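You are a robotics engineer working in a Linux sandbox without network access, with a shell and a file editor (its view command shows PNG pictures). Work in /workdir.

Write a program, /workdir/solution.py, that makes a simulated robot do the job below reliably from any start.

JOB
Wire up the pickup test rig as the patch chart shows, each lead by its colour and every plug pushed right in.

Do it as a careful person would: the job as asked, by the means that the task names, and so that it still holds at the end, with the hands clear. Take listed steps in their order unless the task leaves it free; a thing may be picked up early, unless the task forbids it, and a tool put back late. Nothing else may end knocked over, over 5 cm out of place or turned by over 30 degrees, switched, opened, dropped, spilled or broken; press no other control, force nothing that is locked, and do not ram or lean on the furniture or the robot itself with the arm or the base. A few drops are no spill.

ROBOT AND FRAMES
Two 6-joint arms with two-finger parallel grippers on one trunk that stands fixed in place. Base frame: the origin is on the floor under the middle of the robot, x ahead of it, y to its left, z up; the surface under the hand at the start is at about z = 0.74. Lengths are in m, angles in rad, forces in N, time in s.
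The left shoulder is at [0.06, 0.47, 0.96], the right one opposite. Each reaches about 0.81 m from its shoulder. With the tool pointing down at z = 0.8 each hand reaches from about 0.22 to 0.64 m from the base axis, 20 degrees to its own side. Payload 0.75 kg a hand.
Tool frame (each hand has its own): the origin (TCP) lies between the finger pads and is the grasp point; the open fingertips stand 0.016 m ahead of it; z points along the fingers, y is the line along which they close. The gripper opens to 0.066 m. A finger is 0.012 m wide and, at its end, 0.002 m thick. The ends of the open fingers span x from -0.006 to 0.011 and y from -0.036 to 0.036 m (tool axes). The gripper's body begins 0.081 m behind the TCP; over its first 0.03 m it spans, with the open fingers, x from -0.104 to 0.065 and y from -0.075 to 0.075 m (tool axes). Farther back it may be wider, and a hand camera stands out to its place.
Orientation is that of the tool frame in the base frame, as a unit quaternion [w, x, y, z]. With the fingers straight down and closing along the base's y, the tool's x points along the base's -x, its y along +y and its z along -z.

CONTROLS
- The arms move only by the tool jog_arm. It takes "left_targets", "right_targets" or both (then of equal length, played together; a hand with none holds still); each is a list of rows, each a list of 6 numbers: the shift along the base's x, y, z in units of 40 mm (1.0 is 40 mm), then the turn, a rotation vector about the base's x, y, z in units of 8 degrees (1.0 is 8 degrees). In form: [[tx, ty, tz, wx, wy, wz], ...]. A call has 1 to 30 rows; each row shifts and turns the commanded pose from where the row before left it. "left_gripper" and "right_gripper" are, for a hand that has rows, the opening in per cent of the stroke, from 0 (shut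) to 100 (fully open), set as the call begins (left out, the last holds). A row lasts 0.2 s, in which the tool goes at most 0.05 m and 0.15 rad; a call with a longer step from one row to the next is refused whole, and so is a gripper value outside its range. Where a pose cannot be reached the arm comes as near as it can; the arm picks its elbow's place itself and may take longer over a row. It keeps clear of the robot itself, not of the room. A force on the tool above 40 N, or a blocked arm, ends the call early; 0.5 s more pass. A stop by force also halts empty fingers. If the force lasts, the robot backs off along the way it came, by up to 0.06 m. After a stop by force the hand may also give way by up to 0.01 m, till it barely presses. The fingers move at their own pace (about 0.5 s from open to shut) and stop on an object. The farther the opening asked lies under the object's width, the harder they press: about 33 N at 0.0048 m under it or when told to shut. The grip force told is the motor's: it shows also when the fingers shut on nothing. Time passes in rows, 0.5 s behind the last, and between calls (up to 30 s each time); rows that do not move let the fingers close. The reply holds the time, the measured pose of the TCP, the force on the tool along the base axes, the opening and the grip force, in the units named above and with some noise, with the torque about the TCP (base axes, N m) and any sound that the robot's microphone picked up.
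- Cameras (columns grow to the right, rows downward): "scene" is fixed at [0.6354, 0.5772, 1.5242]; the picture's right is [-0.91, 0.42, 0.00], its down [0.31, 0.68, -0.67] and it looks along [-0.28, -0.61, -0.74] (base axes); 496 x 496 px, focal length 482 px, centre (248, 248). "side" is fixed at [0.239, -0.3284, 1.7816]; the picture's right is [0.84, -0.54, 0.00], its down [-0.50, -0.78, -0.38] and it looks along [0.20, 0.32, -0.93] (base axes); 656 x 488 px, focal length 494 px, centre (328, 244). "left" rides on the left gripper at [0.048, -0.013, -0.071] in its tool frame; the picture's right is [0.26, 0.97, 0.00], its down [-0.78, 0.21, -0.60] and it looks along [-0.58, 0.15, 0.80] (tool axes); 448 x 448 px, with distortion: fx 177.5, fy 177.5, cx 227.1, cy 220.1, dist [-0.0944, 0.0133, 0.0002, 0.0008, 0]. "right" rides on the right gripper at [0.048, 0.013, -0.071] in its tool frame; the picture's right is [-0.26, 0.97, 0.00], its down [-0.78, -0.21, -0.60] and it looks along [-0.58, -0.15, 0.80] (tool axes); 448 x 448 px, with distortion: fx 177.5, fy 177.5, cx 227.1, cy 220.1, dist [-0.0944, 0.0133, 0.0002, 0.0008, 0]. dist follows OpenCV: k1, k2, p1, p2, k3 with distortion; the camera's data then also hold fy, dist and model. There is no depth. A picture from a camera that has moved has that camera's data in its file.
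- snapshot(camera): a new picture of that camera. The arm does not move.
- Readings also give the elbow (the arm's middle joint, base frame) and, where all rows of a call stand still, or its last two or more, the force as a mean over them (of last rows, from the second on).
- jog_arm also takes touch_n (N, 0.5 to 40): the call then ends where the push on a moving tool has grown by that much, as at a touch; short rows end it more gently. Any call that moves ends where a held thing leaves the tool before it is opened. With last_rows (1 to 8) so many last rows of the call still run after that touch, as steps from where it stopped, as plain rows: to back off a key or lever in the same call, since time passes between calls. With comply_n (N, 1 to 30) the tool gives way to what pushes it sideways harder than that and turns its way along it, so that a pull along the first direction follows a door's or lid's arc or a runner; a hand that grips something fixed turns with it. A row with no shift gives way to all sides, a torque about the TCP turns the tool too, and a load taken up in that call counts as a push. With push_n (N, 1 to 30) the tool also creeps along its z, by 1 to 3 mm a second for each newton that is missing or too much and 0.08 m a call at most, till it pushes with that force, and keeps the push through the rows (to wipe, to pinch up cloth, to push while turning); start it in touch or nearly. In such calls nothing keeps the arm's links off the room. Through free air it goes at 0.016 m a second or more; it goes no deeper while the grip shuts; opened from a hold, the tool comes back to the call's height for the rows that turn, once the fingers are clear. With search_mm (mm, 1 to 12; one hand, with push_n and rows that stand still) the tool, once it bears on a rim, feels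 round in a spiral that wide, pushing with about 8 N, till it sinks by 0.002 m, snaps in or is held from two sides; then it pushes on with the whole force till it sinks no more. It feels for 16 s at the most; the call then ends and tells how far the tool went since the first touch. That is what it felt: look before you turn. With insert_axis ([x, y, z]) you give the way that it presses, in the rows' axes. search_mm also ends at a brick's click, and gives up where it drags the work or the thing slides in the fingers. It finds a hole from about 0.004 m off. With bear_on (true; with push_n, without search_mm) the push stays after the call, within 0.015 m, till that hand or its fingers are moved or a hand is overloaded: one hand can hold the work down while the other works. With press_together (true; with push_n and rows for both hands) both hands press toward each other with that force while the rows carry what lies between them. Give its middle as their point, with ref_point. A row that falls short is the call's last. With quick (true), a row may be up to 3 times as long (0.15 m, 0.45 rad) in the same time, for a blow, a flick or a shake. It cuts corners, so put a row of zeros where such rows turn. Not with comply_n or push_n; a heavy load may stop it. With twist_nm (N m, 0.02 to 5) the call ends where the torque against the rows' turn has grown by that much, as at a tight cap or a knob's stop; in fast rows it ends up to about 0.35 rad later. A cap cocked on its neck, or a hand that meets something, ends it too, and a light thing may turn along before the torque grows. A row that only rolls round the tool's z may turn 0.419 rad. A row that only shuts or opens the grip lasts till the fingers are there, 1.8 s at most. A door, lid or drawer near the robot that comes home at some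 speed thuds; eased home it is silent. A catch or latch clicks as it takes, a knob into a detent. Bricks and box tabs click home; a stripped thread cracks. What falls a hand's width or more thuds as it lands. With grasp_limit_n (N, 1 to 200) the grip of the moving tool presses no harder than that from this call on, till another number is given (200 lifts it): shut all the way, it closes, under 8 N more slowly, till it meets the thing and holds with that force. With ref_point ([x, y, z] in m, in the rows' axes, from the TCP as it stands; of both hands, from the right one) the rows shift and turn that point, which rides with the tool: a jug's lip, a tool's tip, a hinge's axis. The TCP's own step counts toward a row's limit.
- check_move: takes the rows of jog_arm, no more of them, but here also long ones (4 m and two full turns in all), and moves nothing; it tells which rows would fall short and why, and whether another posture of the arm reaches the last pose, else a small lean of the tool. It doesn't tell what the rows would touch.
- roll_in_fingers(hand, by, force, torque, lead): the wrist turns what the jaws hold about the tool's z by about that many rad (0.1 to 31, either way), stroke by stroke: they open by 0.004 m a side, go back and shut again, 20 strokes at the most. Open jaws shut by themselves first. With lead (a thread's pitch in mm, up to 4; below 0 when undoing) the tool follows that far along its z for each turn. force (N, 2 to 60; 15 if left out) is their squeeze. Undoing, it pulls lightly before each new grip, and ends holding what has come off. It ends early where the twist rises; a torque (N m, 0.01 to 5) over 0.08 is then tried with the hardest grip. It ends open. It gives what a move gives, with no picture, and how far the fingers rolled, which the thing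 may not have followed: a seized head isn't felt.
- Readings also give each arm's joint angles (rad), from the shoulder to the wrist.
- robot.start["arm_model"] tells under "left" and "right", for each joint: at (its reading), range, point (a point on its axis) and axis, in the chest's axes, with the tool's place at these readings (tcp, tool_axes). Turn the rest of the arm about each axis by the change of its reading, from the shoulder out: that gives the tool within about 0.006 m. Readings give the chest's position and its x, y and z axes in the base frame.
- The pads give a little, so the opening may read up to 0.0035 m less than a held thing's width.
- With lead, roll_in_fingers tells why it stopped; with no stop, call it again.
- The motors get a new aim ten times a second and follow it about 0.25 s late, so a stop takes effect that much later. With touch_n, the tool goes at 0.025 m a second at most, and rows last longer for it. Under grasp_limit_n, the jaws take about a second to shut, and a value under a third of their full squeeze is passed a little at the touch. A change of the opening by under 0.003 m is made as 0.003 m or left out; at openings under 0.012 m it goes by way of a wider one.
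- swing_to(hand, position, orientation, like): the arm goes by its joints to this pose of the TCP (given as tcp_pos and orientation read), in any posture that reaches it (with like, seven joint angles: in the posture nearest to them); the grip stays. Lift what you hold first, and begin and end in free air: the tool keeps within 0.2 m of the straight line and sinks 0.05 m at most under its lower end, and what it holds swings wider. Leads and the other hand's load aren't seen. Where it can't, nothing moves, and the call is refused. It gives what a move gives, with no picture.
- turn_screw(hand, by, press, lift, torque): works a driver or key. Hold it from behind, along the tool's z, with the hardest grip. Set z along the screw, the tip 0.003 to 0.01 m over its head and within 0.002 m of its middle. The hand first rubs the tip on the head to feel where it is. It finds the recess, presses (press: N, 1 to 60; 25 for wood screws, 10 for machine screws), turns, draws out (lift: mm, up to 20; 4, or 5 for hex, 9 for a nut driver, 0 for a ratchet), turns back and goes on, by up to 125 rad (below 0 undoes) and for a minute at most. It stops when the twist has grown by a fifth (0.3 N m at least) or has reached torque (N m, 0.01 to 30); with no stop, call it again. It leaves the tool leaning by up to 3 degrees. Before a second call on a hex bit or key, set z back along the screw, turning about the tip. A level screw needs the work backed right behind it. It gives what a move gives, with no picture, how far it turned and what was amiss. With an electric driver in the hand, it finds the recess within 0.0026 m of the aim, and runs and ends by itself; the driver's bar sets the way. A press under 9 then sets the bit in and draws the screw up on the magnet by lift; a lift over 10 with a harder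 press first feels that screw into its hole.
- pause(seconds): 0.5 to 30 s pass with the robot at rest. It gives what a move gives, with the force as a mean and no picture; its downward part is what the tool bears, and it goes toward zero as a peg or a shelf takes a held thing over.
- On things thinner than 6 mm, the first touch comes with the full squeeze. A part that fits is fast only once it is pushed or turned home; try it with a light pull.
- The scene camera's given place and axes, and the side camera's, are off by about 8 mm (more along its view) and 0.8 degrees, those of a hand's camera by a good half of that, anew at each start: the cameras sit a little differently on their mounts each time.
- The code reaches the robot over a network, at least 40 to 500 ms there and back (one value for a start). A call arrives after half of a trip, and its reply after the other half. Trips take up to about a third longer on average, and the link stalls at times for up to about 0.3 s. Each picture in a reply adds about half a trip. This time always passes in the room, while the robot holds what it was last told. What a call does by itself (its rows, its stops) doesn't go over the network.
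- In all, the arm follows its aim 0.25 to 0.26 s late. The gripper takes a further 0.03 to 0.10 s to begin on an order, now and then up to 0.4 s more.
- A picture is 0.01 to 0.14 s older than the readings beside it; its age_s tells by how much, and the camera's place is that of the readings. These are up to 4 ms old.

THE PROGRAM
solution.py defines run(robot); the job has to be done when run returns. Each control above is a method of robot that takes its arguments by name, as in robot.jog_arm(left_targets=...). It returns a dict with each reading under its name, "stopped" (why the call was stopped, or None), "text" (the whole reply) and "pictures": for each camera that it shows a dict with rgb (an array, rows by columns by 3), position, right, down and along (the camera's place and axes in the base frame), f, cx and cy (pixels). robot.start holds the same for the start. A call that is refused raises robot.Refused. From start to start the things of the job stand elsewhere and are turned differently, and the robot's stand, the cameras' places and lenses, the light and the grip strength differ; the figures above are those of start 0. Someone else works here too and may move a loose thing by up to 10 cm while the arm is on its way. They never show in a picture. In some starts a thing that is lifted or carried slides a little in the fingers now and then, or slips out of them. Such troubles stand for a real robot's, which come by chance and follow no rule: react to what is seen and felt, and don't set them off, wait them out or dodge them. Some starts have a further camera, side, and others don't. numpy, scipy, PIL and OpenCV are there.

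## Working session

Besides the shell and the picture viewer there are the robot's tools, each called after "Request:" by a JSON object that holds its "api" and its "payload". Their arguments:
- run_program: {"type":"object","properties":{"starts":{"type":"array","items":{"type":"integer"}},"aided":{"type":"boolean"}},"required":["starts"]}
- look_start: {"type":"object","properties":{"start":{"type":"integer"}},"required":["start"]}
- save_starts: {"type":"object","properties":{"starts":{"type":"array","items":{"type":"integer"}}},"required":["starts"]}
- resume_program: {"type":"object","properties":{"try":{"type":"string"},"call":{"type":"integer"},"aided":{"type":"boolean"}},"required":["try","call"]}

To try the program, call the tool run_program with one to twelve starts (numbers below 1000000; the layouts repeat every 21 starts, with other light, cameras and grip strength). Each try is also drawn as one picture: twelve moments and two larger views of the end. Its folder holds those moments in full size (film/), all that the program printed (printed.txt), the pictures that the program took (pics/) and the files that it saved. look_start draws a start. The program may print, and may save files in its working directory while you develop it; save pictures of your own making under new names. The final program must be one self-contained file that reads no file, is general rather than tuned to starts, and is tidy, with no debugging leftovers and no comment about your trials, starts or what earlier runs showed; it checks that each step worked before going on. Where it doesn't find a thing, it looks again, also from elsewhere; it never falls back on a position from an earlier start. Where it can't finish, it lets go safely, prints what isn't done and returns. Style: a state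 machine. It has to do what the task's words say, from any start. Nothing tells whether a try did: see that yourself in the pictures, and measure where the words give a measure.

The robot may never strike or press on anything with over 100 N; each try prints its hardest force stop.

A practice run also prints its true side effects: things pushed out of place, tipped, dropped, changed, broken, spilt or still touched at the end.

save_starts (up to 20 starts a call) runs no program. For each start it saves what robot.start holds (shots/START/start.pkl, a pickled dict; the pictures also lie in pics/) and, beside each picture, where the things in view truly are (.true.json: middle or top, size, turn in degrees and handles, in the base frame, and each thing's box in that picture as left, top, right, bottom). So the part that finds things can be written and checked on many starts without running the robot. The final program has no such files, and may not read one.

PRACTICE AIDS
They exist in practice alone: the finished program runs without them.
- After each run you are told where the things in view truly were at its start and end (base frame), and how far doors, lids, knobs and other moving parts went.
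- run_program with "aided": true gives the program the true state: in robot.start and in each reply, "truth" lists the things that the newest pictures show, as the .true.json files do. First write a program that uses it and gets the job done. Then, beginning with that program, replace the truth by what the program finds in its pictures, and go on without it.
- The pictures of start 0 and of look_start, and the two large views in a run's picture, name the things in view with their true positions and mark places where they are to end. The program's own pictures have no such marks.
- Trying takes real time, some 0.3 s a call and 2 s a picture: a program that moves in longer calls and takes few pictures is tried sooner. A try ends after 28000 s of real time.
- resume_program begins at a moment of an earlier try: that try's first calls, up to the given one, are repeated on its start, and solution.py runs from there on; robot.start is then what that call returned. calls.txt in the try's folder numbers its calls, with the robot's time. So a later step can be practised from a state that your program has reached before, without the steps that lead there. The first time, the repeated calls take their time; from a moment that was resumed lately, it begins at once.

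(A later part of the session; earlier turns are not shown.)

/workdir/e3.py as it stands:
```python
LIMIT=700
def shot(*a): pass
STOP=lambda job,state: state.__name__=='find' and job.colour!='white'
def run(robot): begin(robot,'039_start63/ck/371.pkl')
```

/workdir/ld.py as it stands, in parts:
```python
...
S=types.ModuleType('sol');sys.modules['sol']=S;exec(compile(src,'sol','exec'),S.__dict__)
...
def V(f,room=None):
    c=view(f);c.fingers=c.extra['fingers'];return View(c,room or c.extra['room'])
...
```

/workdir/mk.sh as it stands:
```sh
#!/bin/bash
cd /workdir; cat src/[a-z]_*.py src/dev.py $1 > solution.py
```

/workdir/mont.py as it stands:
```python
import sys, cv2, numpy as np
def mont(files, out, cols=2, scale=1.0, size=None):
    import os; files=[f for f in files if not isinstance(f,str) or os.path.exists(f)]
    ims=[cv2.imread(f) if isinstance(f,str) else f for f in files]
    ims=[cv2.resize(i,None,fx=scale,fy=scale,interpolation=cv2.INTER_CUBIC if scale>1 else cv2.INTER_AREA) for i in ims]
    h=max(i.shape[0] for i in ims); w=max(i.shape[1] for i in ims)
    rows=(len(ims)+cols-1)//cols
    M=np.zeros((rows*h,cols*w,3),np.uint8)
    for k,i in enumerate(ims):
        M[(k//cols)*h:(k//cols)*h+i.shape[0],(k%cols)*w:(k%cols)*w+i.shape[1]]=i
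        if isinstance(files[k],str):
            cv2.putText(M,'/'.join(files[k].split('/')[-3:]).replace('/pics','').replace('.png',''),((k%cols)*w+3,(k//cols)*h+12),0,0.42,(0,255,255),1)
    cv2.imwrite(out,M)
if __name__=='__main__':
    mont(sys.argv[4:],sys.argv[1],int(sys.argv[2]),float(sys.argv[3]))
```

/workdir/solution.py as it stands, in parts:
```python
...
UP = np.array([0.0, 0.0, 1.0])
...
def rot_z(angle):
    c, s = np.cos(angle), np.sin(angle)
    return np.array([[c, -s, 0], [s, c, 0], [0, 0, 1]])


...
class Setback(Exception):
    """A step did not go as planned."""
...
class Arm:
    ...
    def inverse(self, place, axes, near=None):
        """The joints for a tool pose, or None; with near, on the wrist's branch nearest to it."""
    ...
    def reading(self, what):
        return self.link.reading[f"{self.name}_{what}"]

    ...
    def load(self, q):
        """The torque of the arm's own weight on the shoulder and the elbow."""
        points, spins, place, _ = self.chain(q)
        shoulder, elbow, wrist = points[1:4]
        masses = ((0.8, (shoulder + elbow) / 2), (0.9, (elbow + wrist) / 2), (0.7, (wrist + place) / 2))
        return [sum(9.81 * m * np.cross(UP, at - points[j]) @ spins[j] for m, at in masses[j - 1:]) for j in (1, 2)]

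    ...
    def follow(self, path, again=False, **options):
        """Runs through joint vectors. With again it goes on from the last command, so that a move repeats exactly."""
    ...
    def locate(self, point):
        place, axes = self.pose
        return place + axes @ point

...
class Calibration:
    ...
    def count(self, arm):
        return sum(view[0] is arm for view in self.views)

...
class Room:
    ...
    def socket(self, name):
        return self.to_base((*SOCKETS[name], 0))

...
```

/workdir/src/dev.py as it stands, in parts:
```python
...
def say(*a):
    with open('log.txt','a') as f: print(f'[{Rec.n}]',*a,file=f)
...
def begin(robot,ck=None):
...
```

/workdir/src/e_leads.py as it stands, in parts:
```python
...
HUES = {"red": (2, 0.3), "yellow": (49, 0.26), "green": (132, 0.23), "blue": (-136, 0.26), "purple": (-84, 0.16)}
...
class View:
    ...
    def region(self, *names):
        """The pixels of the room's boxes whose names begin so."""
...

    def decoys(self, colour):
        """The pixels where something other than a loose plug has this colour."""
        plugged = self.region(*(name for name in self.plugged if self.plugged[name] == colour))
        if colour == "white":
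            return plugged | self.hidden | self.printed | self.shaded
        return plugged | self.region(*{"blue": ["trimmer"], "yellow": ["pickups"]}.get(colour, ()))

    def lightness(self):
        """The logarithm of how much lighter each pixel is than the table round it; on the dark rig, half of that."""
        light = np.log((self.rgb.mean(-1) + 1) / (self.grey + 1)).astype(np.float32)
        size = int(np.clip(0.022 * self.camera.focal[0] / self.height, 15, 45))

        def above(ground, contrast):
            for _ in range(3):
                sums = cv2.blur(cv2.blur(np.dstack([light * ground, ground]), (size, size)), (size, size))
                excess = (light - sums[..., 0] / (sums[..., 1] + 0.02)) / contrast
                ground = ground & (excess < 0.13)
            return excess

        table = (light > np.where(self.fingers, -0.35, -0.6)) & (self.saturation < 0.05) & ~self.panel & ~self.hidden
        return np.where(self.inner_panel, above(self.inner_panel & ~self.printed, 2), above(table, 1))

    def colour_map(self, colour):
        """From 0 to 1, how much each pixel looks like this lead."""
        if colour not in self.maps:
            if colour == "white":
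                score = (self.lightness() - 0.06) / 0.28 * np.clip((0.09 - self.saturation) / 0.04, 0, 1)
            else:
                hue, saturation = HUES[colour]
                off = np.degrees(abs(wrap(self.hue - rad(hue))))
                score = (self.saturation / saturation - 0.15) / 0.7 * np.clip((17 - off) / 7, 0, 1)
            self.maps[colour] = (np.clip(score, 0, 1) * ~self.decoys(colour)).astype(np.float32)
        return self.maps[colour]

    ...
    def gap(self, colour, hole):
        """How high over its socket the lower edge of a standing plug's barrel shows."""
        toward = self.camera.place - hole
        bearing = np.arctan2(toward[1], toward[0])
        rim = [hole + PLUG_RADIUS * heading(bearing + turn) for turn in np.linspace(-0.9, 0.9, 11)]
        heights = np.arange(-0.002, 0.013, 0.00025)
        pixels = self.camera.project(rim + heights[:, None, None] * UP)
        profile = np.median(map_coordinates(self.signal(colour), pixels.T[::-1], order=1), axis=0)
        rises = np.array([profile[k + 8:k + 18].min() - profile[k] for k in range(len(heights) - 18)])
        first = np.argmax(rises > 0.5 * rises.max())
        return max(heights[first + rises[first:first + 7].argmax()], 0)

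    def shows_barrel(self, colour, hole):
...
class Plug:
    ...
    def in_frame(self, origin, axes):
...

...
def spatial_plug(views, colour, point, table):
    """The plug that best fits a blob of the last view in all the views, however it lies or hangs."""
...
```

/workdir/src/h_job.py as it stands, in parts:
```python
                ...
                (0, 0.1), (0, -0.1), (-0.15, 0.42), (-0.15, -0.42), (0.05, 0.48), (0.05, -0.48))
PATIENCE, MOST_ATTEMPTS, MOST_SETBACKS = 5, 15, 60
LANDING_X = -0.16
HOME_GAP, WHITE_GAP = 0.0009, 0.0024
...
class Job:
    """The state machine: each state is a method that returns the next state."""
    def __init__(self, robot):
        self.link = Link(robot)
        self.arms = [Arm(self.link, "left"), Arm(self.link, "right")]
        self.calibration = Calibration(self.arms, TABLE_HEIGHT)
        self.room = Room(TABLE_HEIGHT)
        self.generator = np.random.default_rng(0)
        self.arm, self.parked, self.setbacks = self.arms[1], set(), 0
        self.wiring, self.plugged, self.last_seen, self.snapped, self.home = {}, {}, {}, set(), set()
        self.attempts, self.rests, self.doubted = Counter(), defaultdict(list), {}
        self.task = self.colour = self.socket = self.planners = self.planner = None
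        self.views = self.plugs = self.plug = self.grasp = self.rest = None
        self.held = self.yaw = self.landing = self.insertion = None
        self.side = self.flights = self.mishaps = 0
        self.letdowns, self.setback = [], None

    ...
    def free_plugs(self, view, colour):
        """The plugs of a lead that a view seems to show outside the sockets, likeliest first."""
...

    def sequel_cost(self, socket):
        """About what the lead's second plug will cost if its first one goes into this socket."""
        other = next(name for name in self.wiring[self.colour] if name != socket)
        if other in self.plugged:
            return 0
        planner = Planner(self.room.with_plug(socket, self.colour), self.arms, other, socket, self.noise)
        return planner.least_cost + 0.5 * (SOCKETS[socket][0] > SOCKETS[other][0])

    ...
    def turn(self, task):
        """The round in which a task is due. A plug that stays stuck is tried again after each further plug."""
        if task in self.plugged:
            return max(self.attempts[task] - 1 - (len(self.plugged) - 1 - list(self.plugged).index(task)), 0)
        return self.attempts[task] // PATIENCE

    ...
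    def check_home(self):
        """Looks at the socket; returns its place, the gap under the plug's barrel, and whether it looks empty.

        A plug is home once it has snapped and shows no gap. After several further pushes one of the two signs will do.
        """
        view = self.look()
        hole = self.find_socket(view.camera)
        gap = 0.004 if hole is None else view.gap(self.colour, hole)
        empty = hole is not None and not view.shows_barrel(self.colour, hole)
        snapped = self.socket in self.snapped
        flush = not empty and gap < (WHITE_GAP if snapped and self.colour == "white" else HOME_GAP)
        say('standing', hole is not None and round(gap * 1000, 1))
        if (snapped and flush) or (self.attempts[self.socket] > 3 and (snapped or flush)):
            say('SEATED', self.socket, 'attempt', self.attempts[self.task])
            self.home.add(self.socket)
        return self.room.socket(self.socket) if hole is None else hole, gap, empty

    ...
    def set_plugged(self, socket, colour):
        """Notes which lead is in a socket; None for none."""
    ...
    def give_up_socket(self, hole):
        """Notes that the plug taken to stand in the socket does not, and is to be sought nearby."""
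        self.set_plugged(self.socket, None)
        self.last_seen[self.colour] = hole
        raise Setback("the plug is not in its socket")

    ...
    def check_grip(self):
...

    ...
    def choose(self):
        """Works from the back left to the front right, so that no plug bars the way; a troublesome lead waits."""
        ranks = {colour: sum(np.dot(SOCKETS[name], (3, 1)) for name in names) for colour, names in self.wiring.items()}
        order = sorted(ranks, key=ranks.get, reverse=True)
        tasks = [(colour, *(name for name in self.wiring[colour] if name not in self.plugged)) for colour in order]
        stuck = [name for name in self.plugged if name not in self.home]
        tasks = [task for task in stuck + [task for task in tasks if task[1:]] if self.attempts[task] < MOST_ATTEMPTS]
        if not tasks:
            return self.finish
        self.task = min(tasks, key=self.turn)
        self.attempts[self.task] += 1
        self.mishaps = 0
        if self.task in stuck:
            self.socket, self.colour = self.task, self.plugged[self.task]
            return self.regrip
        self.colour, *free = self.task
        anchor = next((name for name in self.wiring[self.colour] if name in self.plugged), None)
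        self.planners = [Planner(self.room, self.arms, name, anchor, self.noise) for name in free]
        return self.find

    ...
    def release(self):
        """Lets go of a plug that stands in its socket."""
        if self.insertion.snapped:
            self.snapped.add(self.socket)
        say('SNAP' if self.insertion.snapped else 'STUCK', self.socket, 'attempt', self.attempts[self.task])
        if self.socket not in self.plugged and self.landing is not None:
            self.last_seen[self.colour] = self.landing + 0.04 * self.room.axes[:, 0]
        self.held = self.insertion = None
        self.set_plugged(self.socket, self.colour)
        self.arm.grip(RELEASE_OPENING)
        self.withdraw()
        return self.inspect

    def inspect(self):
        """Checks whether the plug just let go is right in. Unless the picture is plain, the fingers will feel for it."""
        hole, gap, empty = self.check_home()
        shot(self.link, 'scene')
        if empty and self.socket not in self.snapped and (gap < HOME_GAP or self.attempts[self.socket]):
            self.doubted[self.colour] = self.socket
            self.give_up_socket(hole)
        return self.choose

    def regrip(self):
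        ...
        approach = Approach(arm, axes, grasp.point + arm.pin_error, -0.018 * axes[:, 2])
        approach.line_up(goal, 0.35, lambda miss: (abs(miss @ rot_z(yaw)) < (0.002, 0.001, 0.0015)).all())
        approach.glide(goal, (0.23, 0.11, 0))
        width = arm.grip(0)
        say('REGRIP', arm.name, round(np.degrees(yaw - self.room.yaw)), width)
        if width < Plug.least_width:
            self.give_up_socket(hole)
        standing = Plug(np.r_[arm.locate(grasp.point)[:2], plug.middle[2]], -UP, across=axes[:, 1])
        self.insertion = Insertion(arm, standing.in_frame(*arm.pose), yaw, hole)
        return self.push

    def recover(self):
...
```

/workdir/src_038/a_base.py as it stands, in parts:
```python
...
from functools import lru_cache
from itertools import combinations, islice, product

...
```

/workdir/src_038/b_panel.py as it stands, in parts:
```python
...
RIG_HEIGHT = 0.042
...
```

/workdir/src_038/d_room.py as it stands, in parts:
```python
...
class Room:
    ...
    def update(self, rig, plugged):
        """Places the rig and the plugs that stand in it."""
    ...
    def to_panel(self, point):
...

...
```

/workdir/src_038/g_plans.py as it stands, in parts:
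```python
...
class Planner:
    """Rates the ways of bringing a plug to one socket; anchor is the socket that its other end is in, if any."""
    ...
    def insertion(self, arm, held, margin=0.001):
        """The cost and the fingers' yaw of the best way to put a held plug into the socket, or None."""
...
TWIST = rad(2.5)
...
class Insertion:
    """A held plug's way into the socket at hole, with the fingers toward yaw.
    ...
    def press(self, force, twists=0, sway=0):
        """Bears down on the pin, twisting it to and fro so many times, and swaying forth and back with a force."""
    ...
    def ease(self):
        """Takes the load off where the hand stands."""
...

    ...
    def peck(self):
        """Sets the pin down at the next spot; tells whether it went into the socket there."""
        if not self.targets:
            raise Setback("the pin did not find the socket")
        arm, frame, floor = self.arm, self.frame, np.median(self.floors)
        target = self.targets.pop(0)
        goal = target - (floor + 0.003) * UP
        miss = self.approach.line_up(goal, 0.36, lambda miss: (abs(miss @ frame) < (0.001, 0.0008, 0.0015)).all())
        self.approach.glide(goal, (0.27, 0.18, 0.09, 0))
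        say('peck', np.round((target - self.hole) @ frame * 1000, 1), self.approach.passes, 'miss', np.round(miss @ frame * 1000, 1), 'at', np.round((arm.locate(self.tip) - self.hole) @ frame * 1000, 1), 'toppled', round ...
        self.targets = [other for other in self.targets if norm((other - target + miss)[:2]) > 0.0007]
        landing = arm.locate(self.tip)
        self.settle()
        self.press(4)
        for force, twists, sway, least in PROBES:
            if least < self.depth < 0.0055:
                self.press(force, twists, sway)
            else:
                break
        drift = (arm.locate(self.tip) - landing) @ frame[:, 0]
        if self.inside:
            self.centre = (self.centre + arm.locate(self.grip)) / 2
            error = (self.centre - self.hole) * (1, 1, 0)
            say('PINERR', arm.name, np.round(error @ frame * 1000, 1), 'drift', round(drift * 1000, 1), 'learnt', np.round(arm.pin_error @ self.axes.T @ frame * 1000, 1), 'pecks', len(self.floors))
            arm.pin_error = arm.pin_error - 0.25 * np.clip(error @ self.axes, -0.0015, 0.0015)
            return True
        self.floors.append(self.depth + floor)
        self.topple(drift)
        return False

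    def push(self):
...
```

```bash
cd /workdir && grep -n "def outcomes" -A16 src/g_plans.py | cut -d- -f2- | cut -c1-140; grep -n "def tethered_places" -A26 src/g_plans.py | cut -d- -f2- | cut -c1-140; python3 - <<'E'
def edit(p,*pairs):
    s=open(p).read()
    for a,b in pairs:
        assert s.count(a)==1,(s.count(a),a)
        s=s.replace(a,b)
    open(p,'w').write(s)
edit('src/g_plans.py',('''            self.press(force, twists, sway)
        self.ease()
''','''            self.press(force, twists, sway)
        self.ease()

    def pull(self):
        """Twists the plug straight up out of the socket."""
        arm, path = self.arm, [self.arm.joints]
        for share in np.linspace(0, 1, 25):
            axes = rot_z(TWIST * np.sin(6 * np.pi * share)) @ self.axes
            path.append(arm.inverse(self.centre + 0.03 * share * UP - axes @ self.grip, axes, path[-1]))
            if path[-1] is None:
                raise Setback("the pull was out of reach")
        arm.follow(path[1:], still=1)
        say('pulled', np.round((arm.locate(self.grip) - self.hole) @ self.frame * 1000, 1), arm.reading('force'), arm.reading('gripper_width'))
'''))
edit('src/e_leads.py',('''        """How high over its socket the lower edge of a standing plug's barrel shows."""''',
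'''        """How high over its socket the lower edge of a standing plug's barrel shows; 0 behind another lead's cord."""'''),
('''        return max(heights[first + rises[first:first + 7].argmax()], 0)
''','''        edge = first + rises[first:first + 7].argmax()
        others = sum(self.colour_map(other) for other in HUES if other != colour)
        hidden = map_coordinates(others, pixels[edge].T[::-1], order=1).mean() > 0.3
        return 0 if hidden else max(heights[edge], 0)
'''))
edit('src/h_job.py',
('''        A plug is home once it has snapped and shows no gap. After several further pushes one of the two signs will do.
''','''        A plug is home once it has snapped and shows no gap; or once it has snapped, if it has been put in afresh.
'''),
('''        snapped = self.socket in self.snapped
        flush = not empty and gap < (WHITE_GAP if snapped and self.colour == "white" else HOME_GAP)
''','''        flush = not empty and gap < (WHITE_GAP if self.colour == "white" else HOME_GAP)
'''),
('''        if (snapped and flush) or (self.attempts[self.socket] > 3 and (snapped or flush)):
''','''        if self.socket in self.snapped and (flush or self.pushes[self.socket] > PUSHES_IN_A_ROW):
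'''),
("PATIENCE, MOST_ATTEMPTS, MOST_SETBACKS = 5, 15, 60","PATIENCE, PUSHES_IN_A_ROW, MOST_ATTEMPTS, MOST_SETBACKS = 5, 3, 15, 60"),
("self.attempts, self.rests, self.doubted = Counter(), defaultdict(list), {}","self.attempts, self.pushes, self.rests, self.doubted = Counter(), Counter(), defaultdict(list), {}"),
("return max(self.attempts[task] - 1 - (len(self.plugged) - 1 - list(self.plugged).index(task)), 0)","return max(self.attempts[task] - PATIENCE - (len(self.plugged) - 1 - list(self.plugged).index(task)), 0)"),
('''        self.set_plugged(self.socket, None)
        self.last_seen[self.colour] = hole
''','''        self.set_plugged(self.socket, None)
        self.pushes[self.socket], self.last_seen[self.colour] = 0, hole
'''),
('''        self.held = self.insertion = None
        self.set_plugged(self.socket, self.colour)
''','''        self.held = self.insertion = None
        self.pushes[self.socket] += 1
        self.set_plugged(self.socket, self.colour)
'''),
("(gap < HOME_GAP or self.attempts[self.socket]):","(gap < HOME_GAP or self.pushes[self.socket] > 1):"),
('''        anchor = next((name for name in self.wiring[self.colour] if name in self.plugged), None)
        self.planners = [Planner(self.room, self.arms, name, anchor, self.noise) for name in free]
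''','''        self.planners = [self.planner_for(name) for name in free]
'''),
('''    def sequel_cost(self, socket):
''','''    def planner_for(self, socket):
        """The planner for one of the present lead's free sockets."""
        anchor = next((name for name in self.wiring[self.colour] if name in self.plugged), None)
        return Planner(self.room, self.arms, socket, anchor, self.noise)

    def sequel_cost(self, socket):
'''),
('''        self.insertion = Insertion(arm, standing.in_frame(*arm.pose), yaw, hole)
        return self.push
''','''        self.grasp, self.plug = grasp, standing
        self.insertion = Insertion(arm, standing.in_frame(*arm.pose), yaw, hole)
        pushes = self.pushes[self.socket]
        return self.unplug if pushes and pushes % PUSHES_IN_A_ROW == 0 else self.push

    def unplug(self):
        """Draws out a plug that will not go right in, as with a cord caught under it, to start afresh with it."""
        self.held = self.insertion.held
        self.insertion.pull()
        self.check_grip()
        if self.insertion.inside:
            return self.release
        self.insertion = None
        self.set_plugged(self.socket, None)
        self.planner, self.last_seen[self.colour] = self.planner_for(self.socket), self.plug.middle
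        raise Setback("the plug would not go right in")
'''))
E
cat >> src/dev.py <<'E'
    if not hasattr(job,'pushes'): job.pushes=Counter(MIDDLE=3)
E
cat > t55.py <<'E'
from ld import *
S.say=lambda *a:None
out=pickle.load(open('/tmp/standing.pkl','rb'))
for r,h in out:
    if float(r[4])>0.6 and (r[3]=='SNAP' or r[2] in('SWITCH OUT','MIDDLE','SWITCH 3')):
        g=V(r[0]).gap(r[1],h)*1000
        if abs(g-float(r[4]))>0.4 or r[3]=='SNAP' and r[1]!='white': print(r[0][5:],r[2:5],round(g,1))
E
timeout 300 python3 t55.py; ./mk.sh e3.py; python3 undef.py solution.py
```

```text
154:    def outcomes(self, place, origin):
        """How a plug may come to lie that is let go at place. A plugged cord draws it back toward its origin."""
        middle = np.r_[place.middle[:2], self.room.table + PLUG_RADIUS]
        if not self.anchor:
            return [place] + [Plug(middle, heading(place.yaw + turn)) for turn in (-0.35, 0.35)]
        pull, turn = (origin.middle - middle) * (1, 1, 0), np.clip(wrap(origin.yaw - place.yaw), -0.7, 0.7)
        pull = min(norm(pull), 0.035) * unit(pull)
        return [place] + [Plug(middle + share * pull, heading(place.yaw + share * turn)) for share in (0.4, 1)]

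    def resting_places(self, origin, used):
        """Poses in which to leave the plug from origin so that it can be taken for the socket; best first."""
        rated = []
        for cost, place in self.tethered_places(origin) if self.anchor else self.free_places():
            if min(place.at(PIN_TIP)[0], place.at(-0.05)[0]) > 0.25:
                repeats = sum(norm(place.at(-0.04) - other.at(-0.04)) < 0.03 for other in used)
                rated.append((cost + repeats + np.mean([*map(self.effort, self.outcomes(place, origin))]), place))
        say('places', len(rated), [(round(float(c), 1), np.round(self.room.to_panel(p.middle)[:2] * 1000).tolist(), round(np.degrees(wrap(p.
132:    def tethered_places(self, origin):
        """Cost and pose of each place in front of the rig that a plug reaches while its other end is plugged in."""
        room, anchor = self.room, self.room.socket(self.anchor)
        passable = ["table", "rig", "trimmer 0", "trimmer 1", self.anchor]
        rows, columns = ((-0.145, 0.7), (-0.17, 0.2), (-0.195, 0.2)), np.arange(-0.135, 0.14, 0.045)
        for (x, dip), y, swing in product(rows, columns, (-1.5, -0.9, 0, 0.9, 1.5)):
            tip = room.to_base((x, y, 0.005 - RIG_HEIGHT))
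            direction = np.cos(dip) * rot_z(swing) @ unit((tip - anchor) * (1, 1, 0)) - np.sin(dip) * UP
            plug = Plug(tip - PIN_TIP * direction, direction)
            cord = np.linspace(anchor, plug.at(PLUG_TAIL), 12) * (1, 1, 0) + (anchor[2] + 0.03) * UP
            crowding = 30 * max(0.035 - room.hard.distance(cord, passable).min(), 0)
            if norm(plug.at(PLUG_TAIL - 0.03) - self.cord_root) < CORD_REACH - 0.04:
                bending = 0.3 * abs(swing) + 0.3 * abs(wrap(plug.yaw - origin.yaw))
                yield crowding + bending + 4 * abs(y - SOCKETS[self.anchor][1]), plug

    def free_places(self):
        """Cost and pose of each place in front of the rig for a plug of a loose lead."""
        room = self.room
        for x, y, way in product((-0.155, -0.175), np.arange(-0.27, 0.3, 0.06), (1, -1)):
            middle = room.to_base((x, y, PLUG_RADIUS + 0.004 - RIG_HEIGHT))
            yield abs(y - SOCKETS[self.socket][1]), Plug(middle, heading(room.yaw + way * rad(85)))

    def outcomes(self, place, origin):
        """How a plug may come to lie that is let go at place. A plugged cord draws it back toward its origin."""
        middle = np.r_[place.middle[:2], self.room.table + PLUG_RADIUS]
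        if not self.anchor:
            return [place] + [Plug(middle, heading(place.yaw + turn)) for turn in (-0.35, 0.35)]
037_start37/views/0380_green_standing.pkl ('SWITCH OUT', 'SNAP', '4.8') 4.8
037_start41/views/0332_green_standing.pkl ('SWITCH OUT', 'SNAP', '1.0') 1.0
037_start42/views/0292_blue_standing.pkl ('SWITCH 3', 'SNAP', '5.8') 5.8
039_start57/views/0242_white_standing.pkl ('MIDDLE', 'STUCK', '6.2') 0
039_start58/views/0226_white_standing.pkl ('MIDDLE', 'STUCK', '5.2') 0
039_start59/views/0423_green_standing.pkl ('SWITCH OUT', 'SNAP', '1.0') 1.0
039_start59/views/0684_yellow_standing.pkl ('VOLUME OUT', 'SNAP', '0.7') 0.7
039_start60/views/0530_green_standing.pkl ('SWITCH OUT', 'SNAP', '2.0') 2.0
039_start63/views/0745_yellow_standing.pkl ('TONE IN', 'SNAP', '1.0') 1.0
039_start66/views/0422_green_standing.pkl ('SWITCH OUT', 'SNAP', '5.5') 0
039_start66/views/0437_green_standing.pkl ('SWITCH OUT', 'STUCK', '3.0') 0
039_start66/views/0453_green_standing.pkl ('SWITCH OUT', 'STUCK', '2.5') 0
039_start68/views/0361_blue_standing.pkl ('BRIDGE', 'SNAP', '0.7') 0.7
undefined set()
self attrs set()
unused ['checkpoint', 'truth'] {'DIAGNOSE'} set()
```

```bash
cd /workdir && python3 - <<'E'
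p='src/e_leads.py';s=open(p).read()
a='''        hidden = map_coordinates(others, pixels[edge].T[::-1], order=1).mean() > 0.3
'''
assert a in s
s=s.replace(a,'''        hidden = colour != "white" and map_coordinates(others, pixels[edge].T[::-1], order=1).mean() > 0.3
''')
open(p,'w').write(s)
E
sed -i 's/LIMIT=700/LIMIT=600/' e3.py; ./mk.sh e3.py
```

```text
(no output)
```

Request:
{"api": "resume_program", "payload": {"try": "039_start63", "call": 371}}

```text
start 63: the program ran to its end; ended at 849 s after 12 calls; force stops 0; side effects: none; picture: runs/041_start63/film.png
truly, at the start (base frame, m): red patch lead middle [0.343, 0.244, 0.743]; red plug middle [0.291, 0.176, 0.746], turned 67.0 degrees; red plug middle [0.328, 0.16, 0.746], turned 66.0 degrees; white patch lead middle [0.425, -0.431, 0.743]; white plug middle [0.394, -0.352, 0.746], turned 98.0 degrees; white plug middle [0.433, -0.346, 0.746], turned 98.0 degrees; blue patch lead middle [0.405, 0.277, 0.743]; blue plug middle [0.372, 0.197, 0.746], turned 82.0 degrees; blue plug middle [0.412, 0.191, 0.746], turned 81.0 degrees; green patch lead middle [0.535, -0.442, 0.743]; green plug middle [0.503, -0.363, 0.746], turned 98.0 degrees; green plug middle [0.543, -0.356, 0.746], turned 99.0 degrees; yellow patch lead middle [0.567, 0.285, 0.743]; yellow plug middle [0.56, 0.2, 0.746], turned 99.0 degrees; yellow plug middle [0.6, 0.206, 0.746], turned 98.0 degrees; purple patch lead middle [0.674, -0.419, 0.743]
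truly, at the end (base frame, m): red patch lead middle [0.471, 0.125, 0.827]; red plug middle [0.426, 0.092, 0.792], turned 25.0 degrees; red plug middle [0.491, 0.08, 0.792], turned 9.0 degrees; white patch lead middle [0.416, -0.006, 0.797]; white plug middle [0.433, 0.055, 0.792], turned -117.0 degrees; white plug middle [0.367, 0.002, 0.753], turned 159.0 degrees; blue patch lead middle [0.405, 0.277, 0.743]; blue plug middle [0.373, 0.197, 0.746], turned 22.0 degrees; blue plug middle [0.412, 0.191, 0.746], turned 103.0 degrees; green patch lead middle [0.535, -0.442, 0.743]; green plug middle [0.503, -0.363, 0.746], turned 162.0 degrees; green plug middle [0.543, -0.356, 0.746], turned 99.0 degrees; yellow patch lead middle [0.567, 0.285, 0.743]; yellow plug middle [0.56, 0.2, 0.746], turned 99.0 degrees; yellow plug middle [0.6, 0.206, 0.746], turned 98.0 degrees; purple patch lead middle [0.674, -0.419, 0.743]
Setback in the step unplug: the plug would not go right in
```

```bash
cd /workdir && grep -v checkpoint runs/041_start63/log.txt | cut -c1-170; cat > e3.py <<'E'
LIMIT=420
def shot(*a): pass
STOP=lambda job,state: state.__name__=='find' and job.colour!='white'
_up=upgrade
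def upgrade(job):
    _up(job); job.attempts[('white','MIDDLE')]=2
def run(robot): begin(robot,'039_start63/ck/371.pkl')
E
./mk.sh e3.py
```

```text
[371] == regrip white MIDDLE left t 813.8 real 0 cpu 0 21:04:14
[374] barrel 0.15
[374] standing 0.3
[377] REGRIP right 0 0.0111
[377] == unplug white MIDDLE right t 829.8 real 17 cpu 1 21:04:31
[378] pulled [ 1.   1.  42.1] [7.1, 13.7, -5.3] 0.0108
[378] SETBACK white the plug would not go right in 
[378] == recover white MIDDLE right t 835.7 real 34 cpu 1 21:04:47
[379] places 46 [(4.5, [-125.0, 133.0], 175), (4.6, [-126.0, 96.0], -162), (4.6, [-175.0, 115.0], -79), (4.7, [-128.0, 79.0], 146), (4.8, [-134.0, 118.0], 124), (4.8, [-1
[379] == lay_down white MIDDLE right t 837.2 real 38 cpu 2 21:04:52
[383] == choose white MIDDLE right t 848.6 real 64 cpu 3 21:05:18
[383] == find blue MIDDLE right t 848.6 real 64 cpu 3 21:05:18
```

Request:
{"api": "resume_program", "payload": {"try": "039_start63", "call": 371}}

```text
start 63: the program ran to its end; ended at 1044 s after 107 calls; force stops 0; side effects: none; picture: runs/042_start63/film.png
truly, at the start (base frame, m): red patch lead middle [0.343, 0.244, 0.743]; red plug middle [0.291, 0.176, 0.746], turned 67.0 degrees; red plug middle [0.328, 0.16, 0.746], turned 66.0 degrees; white patch lead middle [0.425, -0.431, 0.743]; white plug middle [0.394, -0.352, 0.746], turned 98.0 degrees; white plug middle [0.433, -0.346, 0.746], turned 98.0 degrees; blue patch lead middle [0.405, 0.277, 0.743]; blue plug middle [0.372, 0.197, 0.746], turned 82.0 degrees; blue plug middle [0.412, 0.191, 0.746], turned 81.0 degrees; green patch lead middle [0.535, -0.442, 0.743]; green plug middle [0.503, -0.363, 0.746], turned 98.0 degrees; green plug middle [0.543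, -0.356, 0.746], turned 99.0 degrees; yellow patch lead middle [0.567, 0.285, 0.743]; yellow plug middle [0.56, 0.2, 0.746], turned 99.0 degrees; yellow plug middle [0.6, 0.206, 0.746], turned 98.0 degrees; purple patch lead middle [0.674, -0.419, 0.743]
truly, at the end (base frame, m): red patch lead middle [0.471, 0.125, 0.827]; red plug middle [0.426, 0.092, 0.792], turned 25.0 degrees; red plug middle [0.491, 0.08, 0.792], turned 9.0 degrees; white patch lead middle [0.499, 0.032, 0.804]; white plug middle [0.433, 0.055, 0.792], turned -117.0 degrees; white plug middle [0.506, -0.011, 0.789], turned -99.0 degrees; blue patch lead middle [0.405, 0.277, 0.743]; blue plug middle [0.373, 0.197, 0.746], turned 22.0 degrees; blue plug middle [0.412, 0.191, 0.746], turned 103.0 degrees; green patch lead middle [0.535, -0.442, 0.743]; green plug middle [0.503, -0.363, 0.746], turned 162.0 degrees; green plug middle [0.543, -0.356, 0.746], turned 99.0 degrees; yellow patch lead middle [0.567, 0.285, 0.743]; yellow plug middle [0.56, 0.2, 0.746], turned 99.0 degrees; yellow plug middle [0.6, 0.206, 0.746], turned 98.0 degrees; purple patch lead middle [0.674, -0.419, 0.743]
Setback in the step unplug: the plug would not go right in
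Setback in the step inspect: the plug is not in its socket
Setback in the step find: did not find the plug
Setback in the step regrip: the plug is not in its socket
```

```bash
cd /workdir; grep -v checkpoint runs/042_start63/log.txt | awk -F'[][]' '$2>=383' | grep -v "== \(rec\|cho\|rel\|plan\|take\)\|places\|sequels" | cut -c1-150; python3 - <<'E'
import glob,cv2
from mont import mont
ims=[]
fs=sorted(glob.glob('runs/042_start63/views/*.png'))
fs=[f for f in fs if 'aim' in f or 'standing' in f or 'pick' in f][1:]+[f for f in fs if 'find' in f][-8:-3]
for f in fs[:10]:
    im=cv2.resize(cv2.imread(f)[60:300,110:350],None,fx=1.3,fy=1.3,interpolation=cv2.INTER_CUBIC);cv2.putText(im,f.split('/')[-1][:-4],(3,14),0,0.5,(0,255,255),1);ims.append(im)
mont(ims,'/tmp/m.png',5,1)
E
```

```text
[383] == find white MIDDLE right t 848.8 real 70 cpu 3 21:07:38
[385] guesses ['<[-99.1  72.1 -36. ] yaw 84 dip 0.0 s 0.87>']
[387] plugs ['<[-105.4   78.8  -22.3] yaw 61 dip 40.5 s 0.91>'] ['<[-105.2   79.2  -21.7] yaw 61 dip 38.5 s 0.91>']
[387] traced [1.  1.  0.9 0.  0.  0.  0.  0.  0.  0. ] [array([-117.,   45.,    3.])]
[387] plan 81 5.47 <[-117.    45.3    3.2] yaw 85 dip 37.2 s 1.00> right tilt 30 z [ 0.2333 -0.086  -0.9686] rest <[-169.6   50.7  -19.9] yaw 90 dip 1
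[387] == pinch white MIDDLE right t 853.5 real 79 cpu 5 21:07:46
[391] close passes 1 miss [ 2.7  1.9 -0.5]
[392] width 0.0024
[393] == lay_down white MIDDLE right t 868.8 real 97 cpu 5 21:08:04
[397] == find white MIDDLE right t 876.6 real 114 cpu 6 21:08:21
[399] guesses ['<[-129.6  107.1  -36. ] yaw 43 dip -0.0 s 0.90>']
[401] plugs ['<[-131.2  105.6  -28.4] yaw 43 dip 19.0 s 0.85>'] ['<[-131.2  105.5  -28.5] yaw 43 dip 21.6 s 0.85>']
[401] plan 39 2.31 <[-131.2  105.5  -28.5] yaw 43 dip 21.6 s 0.85> right tilt 52 z [ 0.0744  0.6133 -0.7863] rest None
[401] == measure white MIDDLE right t 882.3 real 123 cpu 7 21:08:30
[406] measure <[-131.5  106.5  -28.9] yaw 43 dip 18.5 s 0.89> <[-131.5  106.5  -28.8] yaw 43 dip 18.9 s 0.89> shift [ 0.5 -0.7  0.6] base [np.float64(
[406] == pick white MIDDLE right t 901.0 real 144 cpu 7 21:08:51
[409] close passes 1 miss [ 1.2 -0.8 -1.2]
[410] width 0.01 28.6
[411] inhand 0.63 [ 3.4 -1.3  0. ] 0.01
[412] == carry white MIDDLE right t 910.3 real 166 cpu 7 21:09:13
[412] way 0.52 yaw 7 [ 0.92  0.79  1.23 -0.62  0.65  1.02]
[413] == aim white MIDDLE right t 916.9 real 182 cpu 8 21:09:29
[414] hole [0.9 0.2 0.3]
[414] cords {}
[414] inhand 0.0 [0.4 0.1 0. ] 0.01
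[414] == feel white MIDDLE right t 916.9 real 184 cpu 8 21:09:31
[420] peck [0. 0. 0.] 5 miss [-0.7  0.1 -1.2] at [ 2.9 -0.5  2.4] toppled 0.0
[421] push 4 0 0.2 0 at [ 2.5 -0.5  2.1] rot [-0.  -0.4 -0.1] [-8. -7.  6.] False 
[427] peck [-1.7  0.   0. ] 10 miss [0.7 0.4 0.9] at [-1.4  0.  -1.1] toppled 0.0
[428] push 4 0 0.2 0 at [-2.1  0.2 -1.3] rot [-0.2 -0.4 -0.1] [-9. -7.  6.] False 
[429] push 5 1 0.4 0 at [-1.3 -1.  -2.8] rot [ 0.1  0.  -0.5] [11.  8. -1.] False 
[430] push 7 1 0.3 1 at [-1.1 -1.7 -4.6] rot [ 0.3  0.4 -0.7] [12.  8.  1.] False 
[430] PINERR right [-1.4 -0.8  0. ] drift 0.2 learnt [ 1.1  0.6 -0.1] pecks 2
[430] == push white MIDDLE right t 951.1 real 260 cpu 8 21:10:48
[431] push 9 1 0.4 0 at [-1.3 -2.8 -6.4] rot [ 0.3  0.1 -1.1] [14. 10.  1.] False 
[432] push 17 1 0.8 0 at [ -5.1  -7.  -17.1] rot [-0.   1.3 -1.5] [13. 10.  6.] False 
[433] STUCK MIDDLE attempt 4
[435] == inspect white MIDDLE right t 961.8 real 283 cpu 8 21:11:10
[436] barrel -0.03
[436] standing 0
[436] == regrip white MIDDLE right t 961.8 real 284 cpu 8 21:11:12
[438] barrel -0.4
[438] standing 0
[442] REGRIP right 0 0.0108
[442] == push white MIDDLE right t 972.7 real 300 cpu 9 21:11:28
[443] push 9 1 0.5 0 at [  1.4  -0.  -14.7] rot [ 0.6  0.4 -0.8] [ 8. 10.  4.] False 
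[444] push 17 1 0.8 0 at [  0.3  -0.5 -16.1] rot [ 1.2  0.9 -1.6] [10. 12.  8.] False 
[445] push 19 3 1.7 2 at [ -0.7  -2.6 -18.3] rot [ 0.4  0.6 -1.4] [ 8. 11. 10.] False 
[446] STUCK MIDDLE attempt 2
[448] == inspect white MIDDLE right t 989.4 real 338 cpu 9 21:12:05
[449] barrel -0.43
[449] standing 5.5
[449] SETBACK white the plug is not in its socket 
[451] == find white MIDDLE right t 993.5 real 343 cpu 9 21:12:10
[453] guesses []
[455] guesses []
[457] guesses []
[459] guesses []
[461] guesses []
[464] guesses ['<[27.8 40.8  6. ] yaw 157 dip 0.0 s 0.94>']
[466] plugs [] []
[468] guesses []
[468] SETBACK white did not find the plug 
[470] == regrip white MIDDLE left t 1025.6 real 384 cpu 11 21:12:51
[473] barrel -0.4
[473] standing 5.5
[476] REGRIP right 0 0.0
[476] SETBACK white the plug is not in its socket 
[478] == find blue MIDDLE right t 1043.8 real 403 cpu 12 21:13:10
```

View /tmp/m.png

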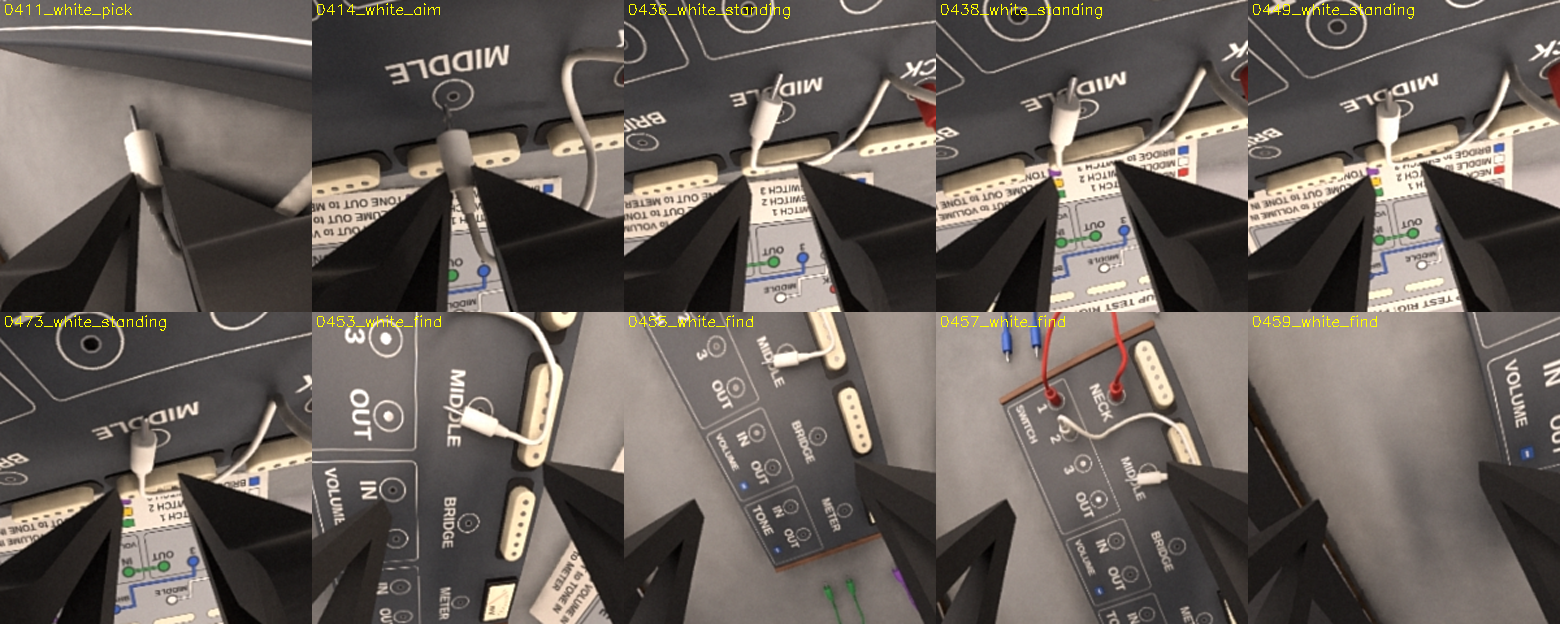

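```bash
cd /workdir && python3 - <<'E'
def edit(p,*pairs):
    s=open(p).read()
    for a,b in pairs:
        assert s.count(a)==1,(s.count(a),a)
        s=s.replace(a,b)
    open(p,'w').write(s)
edit('src/e_leads.py',('''            return plugged | self.hidden | self.printed | self.shaded
''','''            return plugged | self.hidden | self.printed & ~self.broad_white | self.shaded
'''),('''    def lightness(self):
''','''    @cached_property
    def broad_white(self):
        """The pixels in and round white spots on the panel that are broader than any stroke of its print."""
        pixel = max(self.height - RIG_HEIGHT, 0.05) / self.camera.focal[0]
        disc = cv2.getStructuringElement(cv2.MORPH_ELLIPSE, (2 * int(np.clip(0.0035 / pixel, 2, 7)) + 1,) * 2)
        cores = cv2.erode(self.lightness * self.inner_panel, disc) > 0.3
        return cv2.dilate(cores.astype(np.uint8), disc, iterations=2) > 0

    @cached_property
    def lightness(self):
'''),("self.lightness() - 0.06","self.lightness - 0.06"))
E
grep -n "^from\|^import" src/a_base.py; sed -i 's/^from itertools import/from functools import cached_property\nfrom itertools import/' src/a_base.py; grep -n "lightness" src/*.py | cut -c1-100
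cat > t56.py <<'E'
from ld import *
from mont import mont
S.say=lambda *a:None
fs=[glob.glob(f'runs/042_start63/views/{n:04d}*.pkl')[0] for n in (453,455,457,464,466)]+[glob.glob(f'runs/039_start63/views/{n:04d}*.pkl')[0] for n in (300,302,343)]
ims=[]
for f in fs:
    v=V(f);print(f[5:],[(np.round(v.room.to_panel(p.middle)*1000).tolist(),round(p.score,2)) for p in Job.free_plugs(None,v,'white')])
    im=v.camera.rgb[...,::-1].copy();im[v.broad_white,1]=255;ims.append(im[40:340,70:370])
mont(ims,'/tmp/m.png',4,1)
v1,v2=V(fs[3]),V(fs[4])
for p in Job.free_plugs(None,v2,'white')[:2]:
    q=spatial_plug([v1,v2],'white',p.middle,v1.room.table);print(np.round(v1.room.to_panel(q.middle)*1000),q.score,q.dip)
n=0;bad=[]
for f in sorted(glob.glob('runs/039_start*/views/*white_find*.pkl'))[::2]+sorted(glob.glob('runs/039_start*/views/*survey*.pkl'))[::3]:
    if 'start63' in f or 'start60' in f: continue
    v=V(f);n+=1;k=int((v.broad_white&v.printed&~v.region(*[s for s in v.plugged if v.plugged[s]=='white'])).sum())
    if k>10: bad.append((f[9:],k))
print(n,bad)
E
timeout 200 python3 t56.py; python3 - <<'E'
import re,glob
rows=[]
for d in sorted(glob.glob('runs/03[79]_start*')):
    cur=None
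    for l in open(d+'/log.txt'):
        m=re.match(r'\[(\d+)\] == pick (\w+)',l)
        if m: cur=dict(d=d[5:],n=m.group(1),c=m.group(2),out=None)
        m=re.match(r'\[\d+\] inhand (\S+) \[\s*(\S+)\s+(\S+).*\] (\S+)',l)
        if m and cur and 's' not in cur: cur.update(sc=float(m.group(1)),s=float(m.group(2)),w=float(m.group(4)));rows.append(cur)
        if cur and cur['out'] is None:
            if 'SEATED' in l: cur['out']='ok'
            elif 'not in its socket' in l: cur['out']='TOPPLE'
            elif 'did not find the socket' in l: cur['out']='NOHOLE'
            elif 'lies badly' in l or 'lay_down' in l: cur['out']='lay'
print('white',sorted((r['s'],r['sc'],r['w'],r['out']) for r in rows if r['c']=='white'))
print('other',sorted((r['s'],r['sc'],r['w'],r['out']) for r in rows if r['c']!='white' and (r['out']!='ok' or r['s']>1.8)))
E
```

```text
2:from collections import Counter, defaultdict
3:from copy import deepcopy
4:from functools import lru_cache
5:from itertools import combinations, islice, product
7:import cv2
8:import numpy as np
9:from scipy.ndimage import map_coordinates
10:from scipy.optimize import least_squares
11:from scipy.spatial.transform import Rotation
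src/e_leads.py:77:        cores = cv2.erode(self.lightness * self.inner_panel, disc) > 0.3
src/e_leads.py:81:    def lightness(self):
src/e_leads.py:100:                score = (self.lightness - 0.06) / 0.28 * np.clip((0.09 - self.sat
042_start63/views/0453_white_find.pkl [([27.0, 44.0, 6.0], np.float64(0.92))]
042_start63/views/0455_white_find.pkl [([25.0, 45.0, 6.0], np.float64(0.93)), ([-74.0, -117.0, 6.0], np.float64(0.89)), ([11.0, -135.0, 6.0], np.float64(0.89)), ([-46.0, -106.0, 6.0], np.float64(0.74))]
042_start63/views/0457_white_find.pkl [([26.0, 44.0, 6.0], np.float64(0.93)), ([11.0, -133.0, 6.0], np.float64(0.91)), ([-74.0, -115.0, 6.0], np.float64(0.87)), ([11.0, -47.0, 6.0], np.float64(0.82)), ([-46.0, -7.0, 6.0], np.float64(0.75))]
042_start63/views/0464_white_find.pkl [([27.0, 42.0, 6.0], np.float64(0.92)), ([9.0, -23.0, 6.0], np.float64(0.9)), ([9.0, 149.0, 6.0], np.float64(0.87)), ([-29.0, 57.0, 6.0], np.float64(0.76)), ([5.0, 81.0, 6.0], np.float64(0.53))]
042_start63/views/0466_white_find_across.pkl [([27.0, 44.0, 6.0], np.float64(0.93))]
039_start63/views/0300_white_find.pkl [([23.0, 67.0, 6.0], np.float64(0.92)), ([10.0, -126.0, 6.0], np.float64(0.9)), ([-74.0, -110.0, 6.0], np.float64(0.88)), ([9.0, 140.0, 6.0], np.float64(0.61))]
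039_start63/views/0302_white_find_across.pkl [([22.0, 74.0, 6.0], np.float64(0.88))]
039_start63/views/0343_white_find.pkl [([32.0, 52.0, 6.0], np.float64(0.87))]
[26. 44.  8.] 0.9249264272628204 0.022223272844183743
36 [('start57/views/0178_white_find.pkl', 207), ('start65/views/0145_white_find.pkl', 707), ('start68/views/0160_white_find_across.pkl', 368), ('start68/views/0235_white_find_across.pkl', 73), ('start58/views/0044_None_survey.pkl', 321), ('start59/views/0041_None_survey.pkl', 117), ('start61/views/0044_None_survey.pkl', 117), ('start64/views/0044_None_survey.pkl', 309)]
white [(-0.7, 0.15, 0.0114, 'lay'), (-0.2, 0.81, 0.0109, 'ok'), (-0.2, 0.84, 0.0106, 'ok'), (0.0, 0.71, 0.0107, 'ok'), (0.1, 0.81, 0.0108, 'ok'), (0.2, 0.54, 0.0111, 'ok'), (0.2, 0.66, 0.0107, 'ok'), (0.3, 0.73, 0.0109, 'ok'), (0.4, 0.45, 0.011, 'ok'), (0.4, 0.74, 0.0102, 'ok'), (0.5, 0.85, 0.0108, 'ok'), (0.6, 0.61, 0.0103, 'ok'), (0.6, 0.63, 0.0099, 'TOPPLE'), (0.6, 0.64, 0.011, 'TOPPLE'), (0.6, 0.66, 0.0108, 'NOHOLE'), (0.6, 0.72, 0.011, 'ok'), (0.6, 0.86, 0.0112, 'ok'), (0.6, 0.9, 0.0109, 'ok'), (0.7, 0.72, 0.0111, 'ok'), (0.7, 0.91, 0.0108, 'ok'), (0.8, 0.73, 0.011, None), (0.8, 0.75, 0.0107, 'TOPPLE'), (0.8, 0.86, 0.0108, 'ok'), (0.8, 0.87, 0.0108, 'TOPPLE'), (0.9, 0.56, 0.01, 'ok'), (0.9, 0.89, 0.0106, 'ok'), (1.0, 0.7, 0.0106, 'ok'), (1.0, 0.72, 0.0109, 'ok'), (1.0, 0.85, 0.0107, 'ok'), (1.1, 0.52, 0.0111, 'TOPPLE'), (1.1, 0.79, 0.0106, 'ok'), (1.1, 0.81, 0.0108, 'ok'), (1.2, 0.8, 0.011, 'ok'), (1.2, 0.84, 0.011, 'ok'), (1.3, 0.73, 0.0107, 'ok'), (1.3, 0.75, 0.0104, 'ok'), (1.3, 0.81, 0.0108, 'ok'), (1.4, 0.23, 0.011, 'lay'), (1.4, 0.46, 0.011, 'ok'), (1.4, 0.65, 0.0103, 'ok'), (1.5, 0.82, 0.011, 'ok'), (1.5, 0.87, 0.0109, 'ok'), (1.5, 0.91, 0.0109, 'ok'), (1.6, 0.9, 0.011, 'ok'), (1.7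, 0.59, 0.0113, 'ok'), (1.7, 0.64, 0.0108, 'NOHOLE'), (1.7, 0.81, 0.011, 'ok'), (1.7, 0.84, 0.0109, None), (1.8, 0.6, 0.0108, 'ok'), (1.9, 0.59, 0.0113, None), (1.9, 0.91, 0.0108, 'ok'), (1.9, 0.94, 0.011, 'ok'), (2.0, 0.61, 0.0119, 'TOPPLE'), (2.0, 0.69, 0.0109, 'ok'), (2.0, 0.76, 0.0107, 'ok'), (2.1, 0.81, 0.0112, 'ok'), (2.3, 0.73, 0.0112, 'ok'), (2.3, 0.79, 0.0109, 'ok'), (2.5, 0.86, 0.0109, 'ok'), (3.6, 0.64, 0.0108, 'TOPPLE'), (8.1, 0.25, 0.0103, 'lay')]
other [(-5.6, 0.82, 0.011, 'lay'), (-0.7, 0.84, 0.0088, None), (-0.6, 0.85, 0.011, 'TOPPLE'), (-0.4, 0.95, 0.011, 'NOHOLE'), (-0.0, 0.81, 0.0109, 'TOPPLE'), (0.1, 0.94, 0.011, None), (0.2, 0.87, 0.0109, None), (0.2, 0.87, 0.011, None), (0.3, 0.92, 0.0111, 'NOHOLE'), (1.2, 0.83, 0.0109, None), (1.9, 0.86, 0.0112, 'ok'), (2.1, 0.91, 0.0103, 'ok'), (2.2, 0.82, 0.0109, 'ok'), (2.2, 0.85, 0.011, 'ok'), (2.5, 0.84, 0.0111, 'ok'), (2.5, 0.89, 0.0111, 'ok'), (3.0, 0.86, 0.011, 'ok'), (4.9, 0.87, 0.0099, 'lay'), (6.6, 0.86, 0.0106, 'lay'), (7.1, 0.89, 0.0104, 'lay'), (7.3, 0.81, 0.011, 'lay'), (7.4, 0.68, 0.0099, None)]
```

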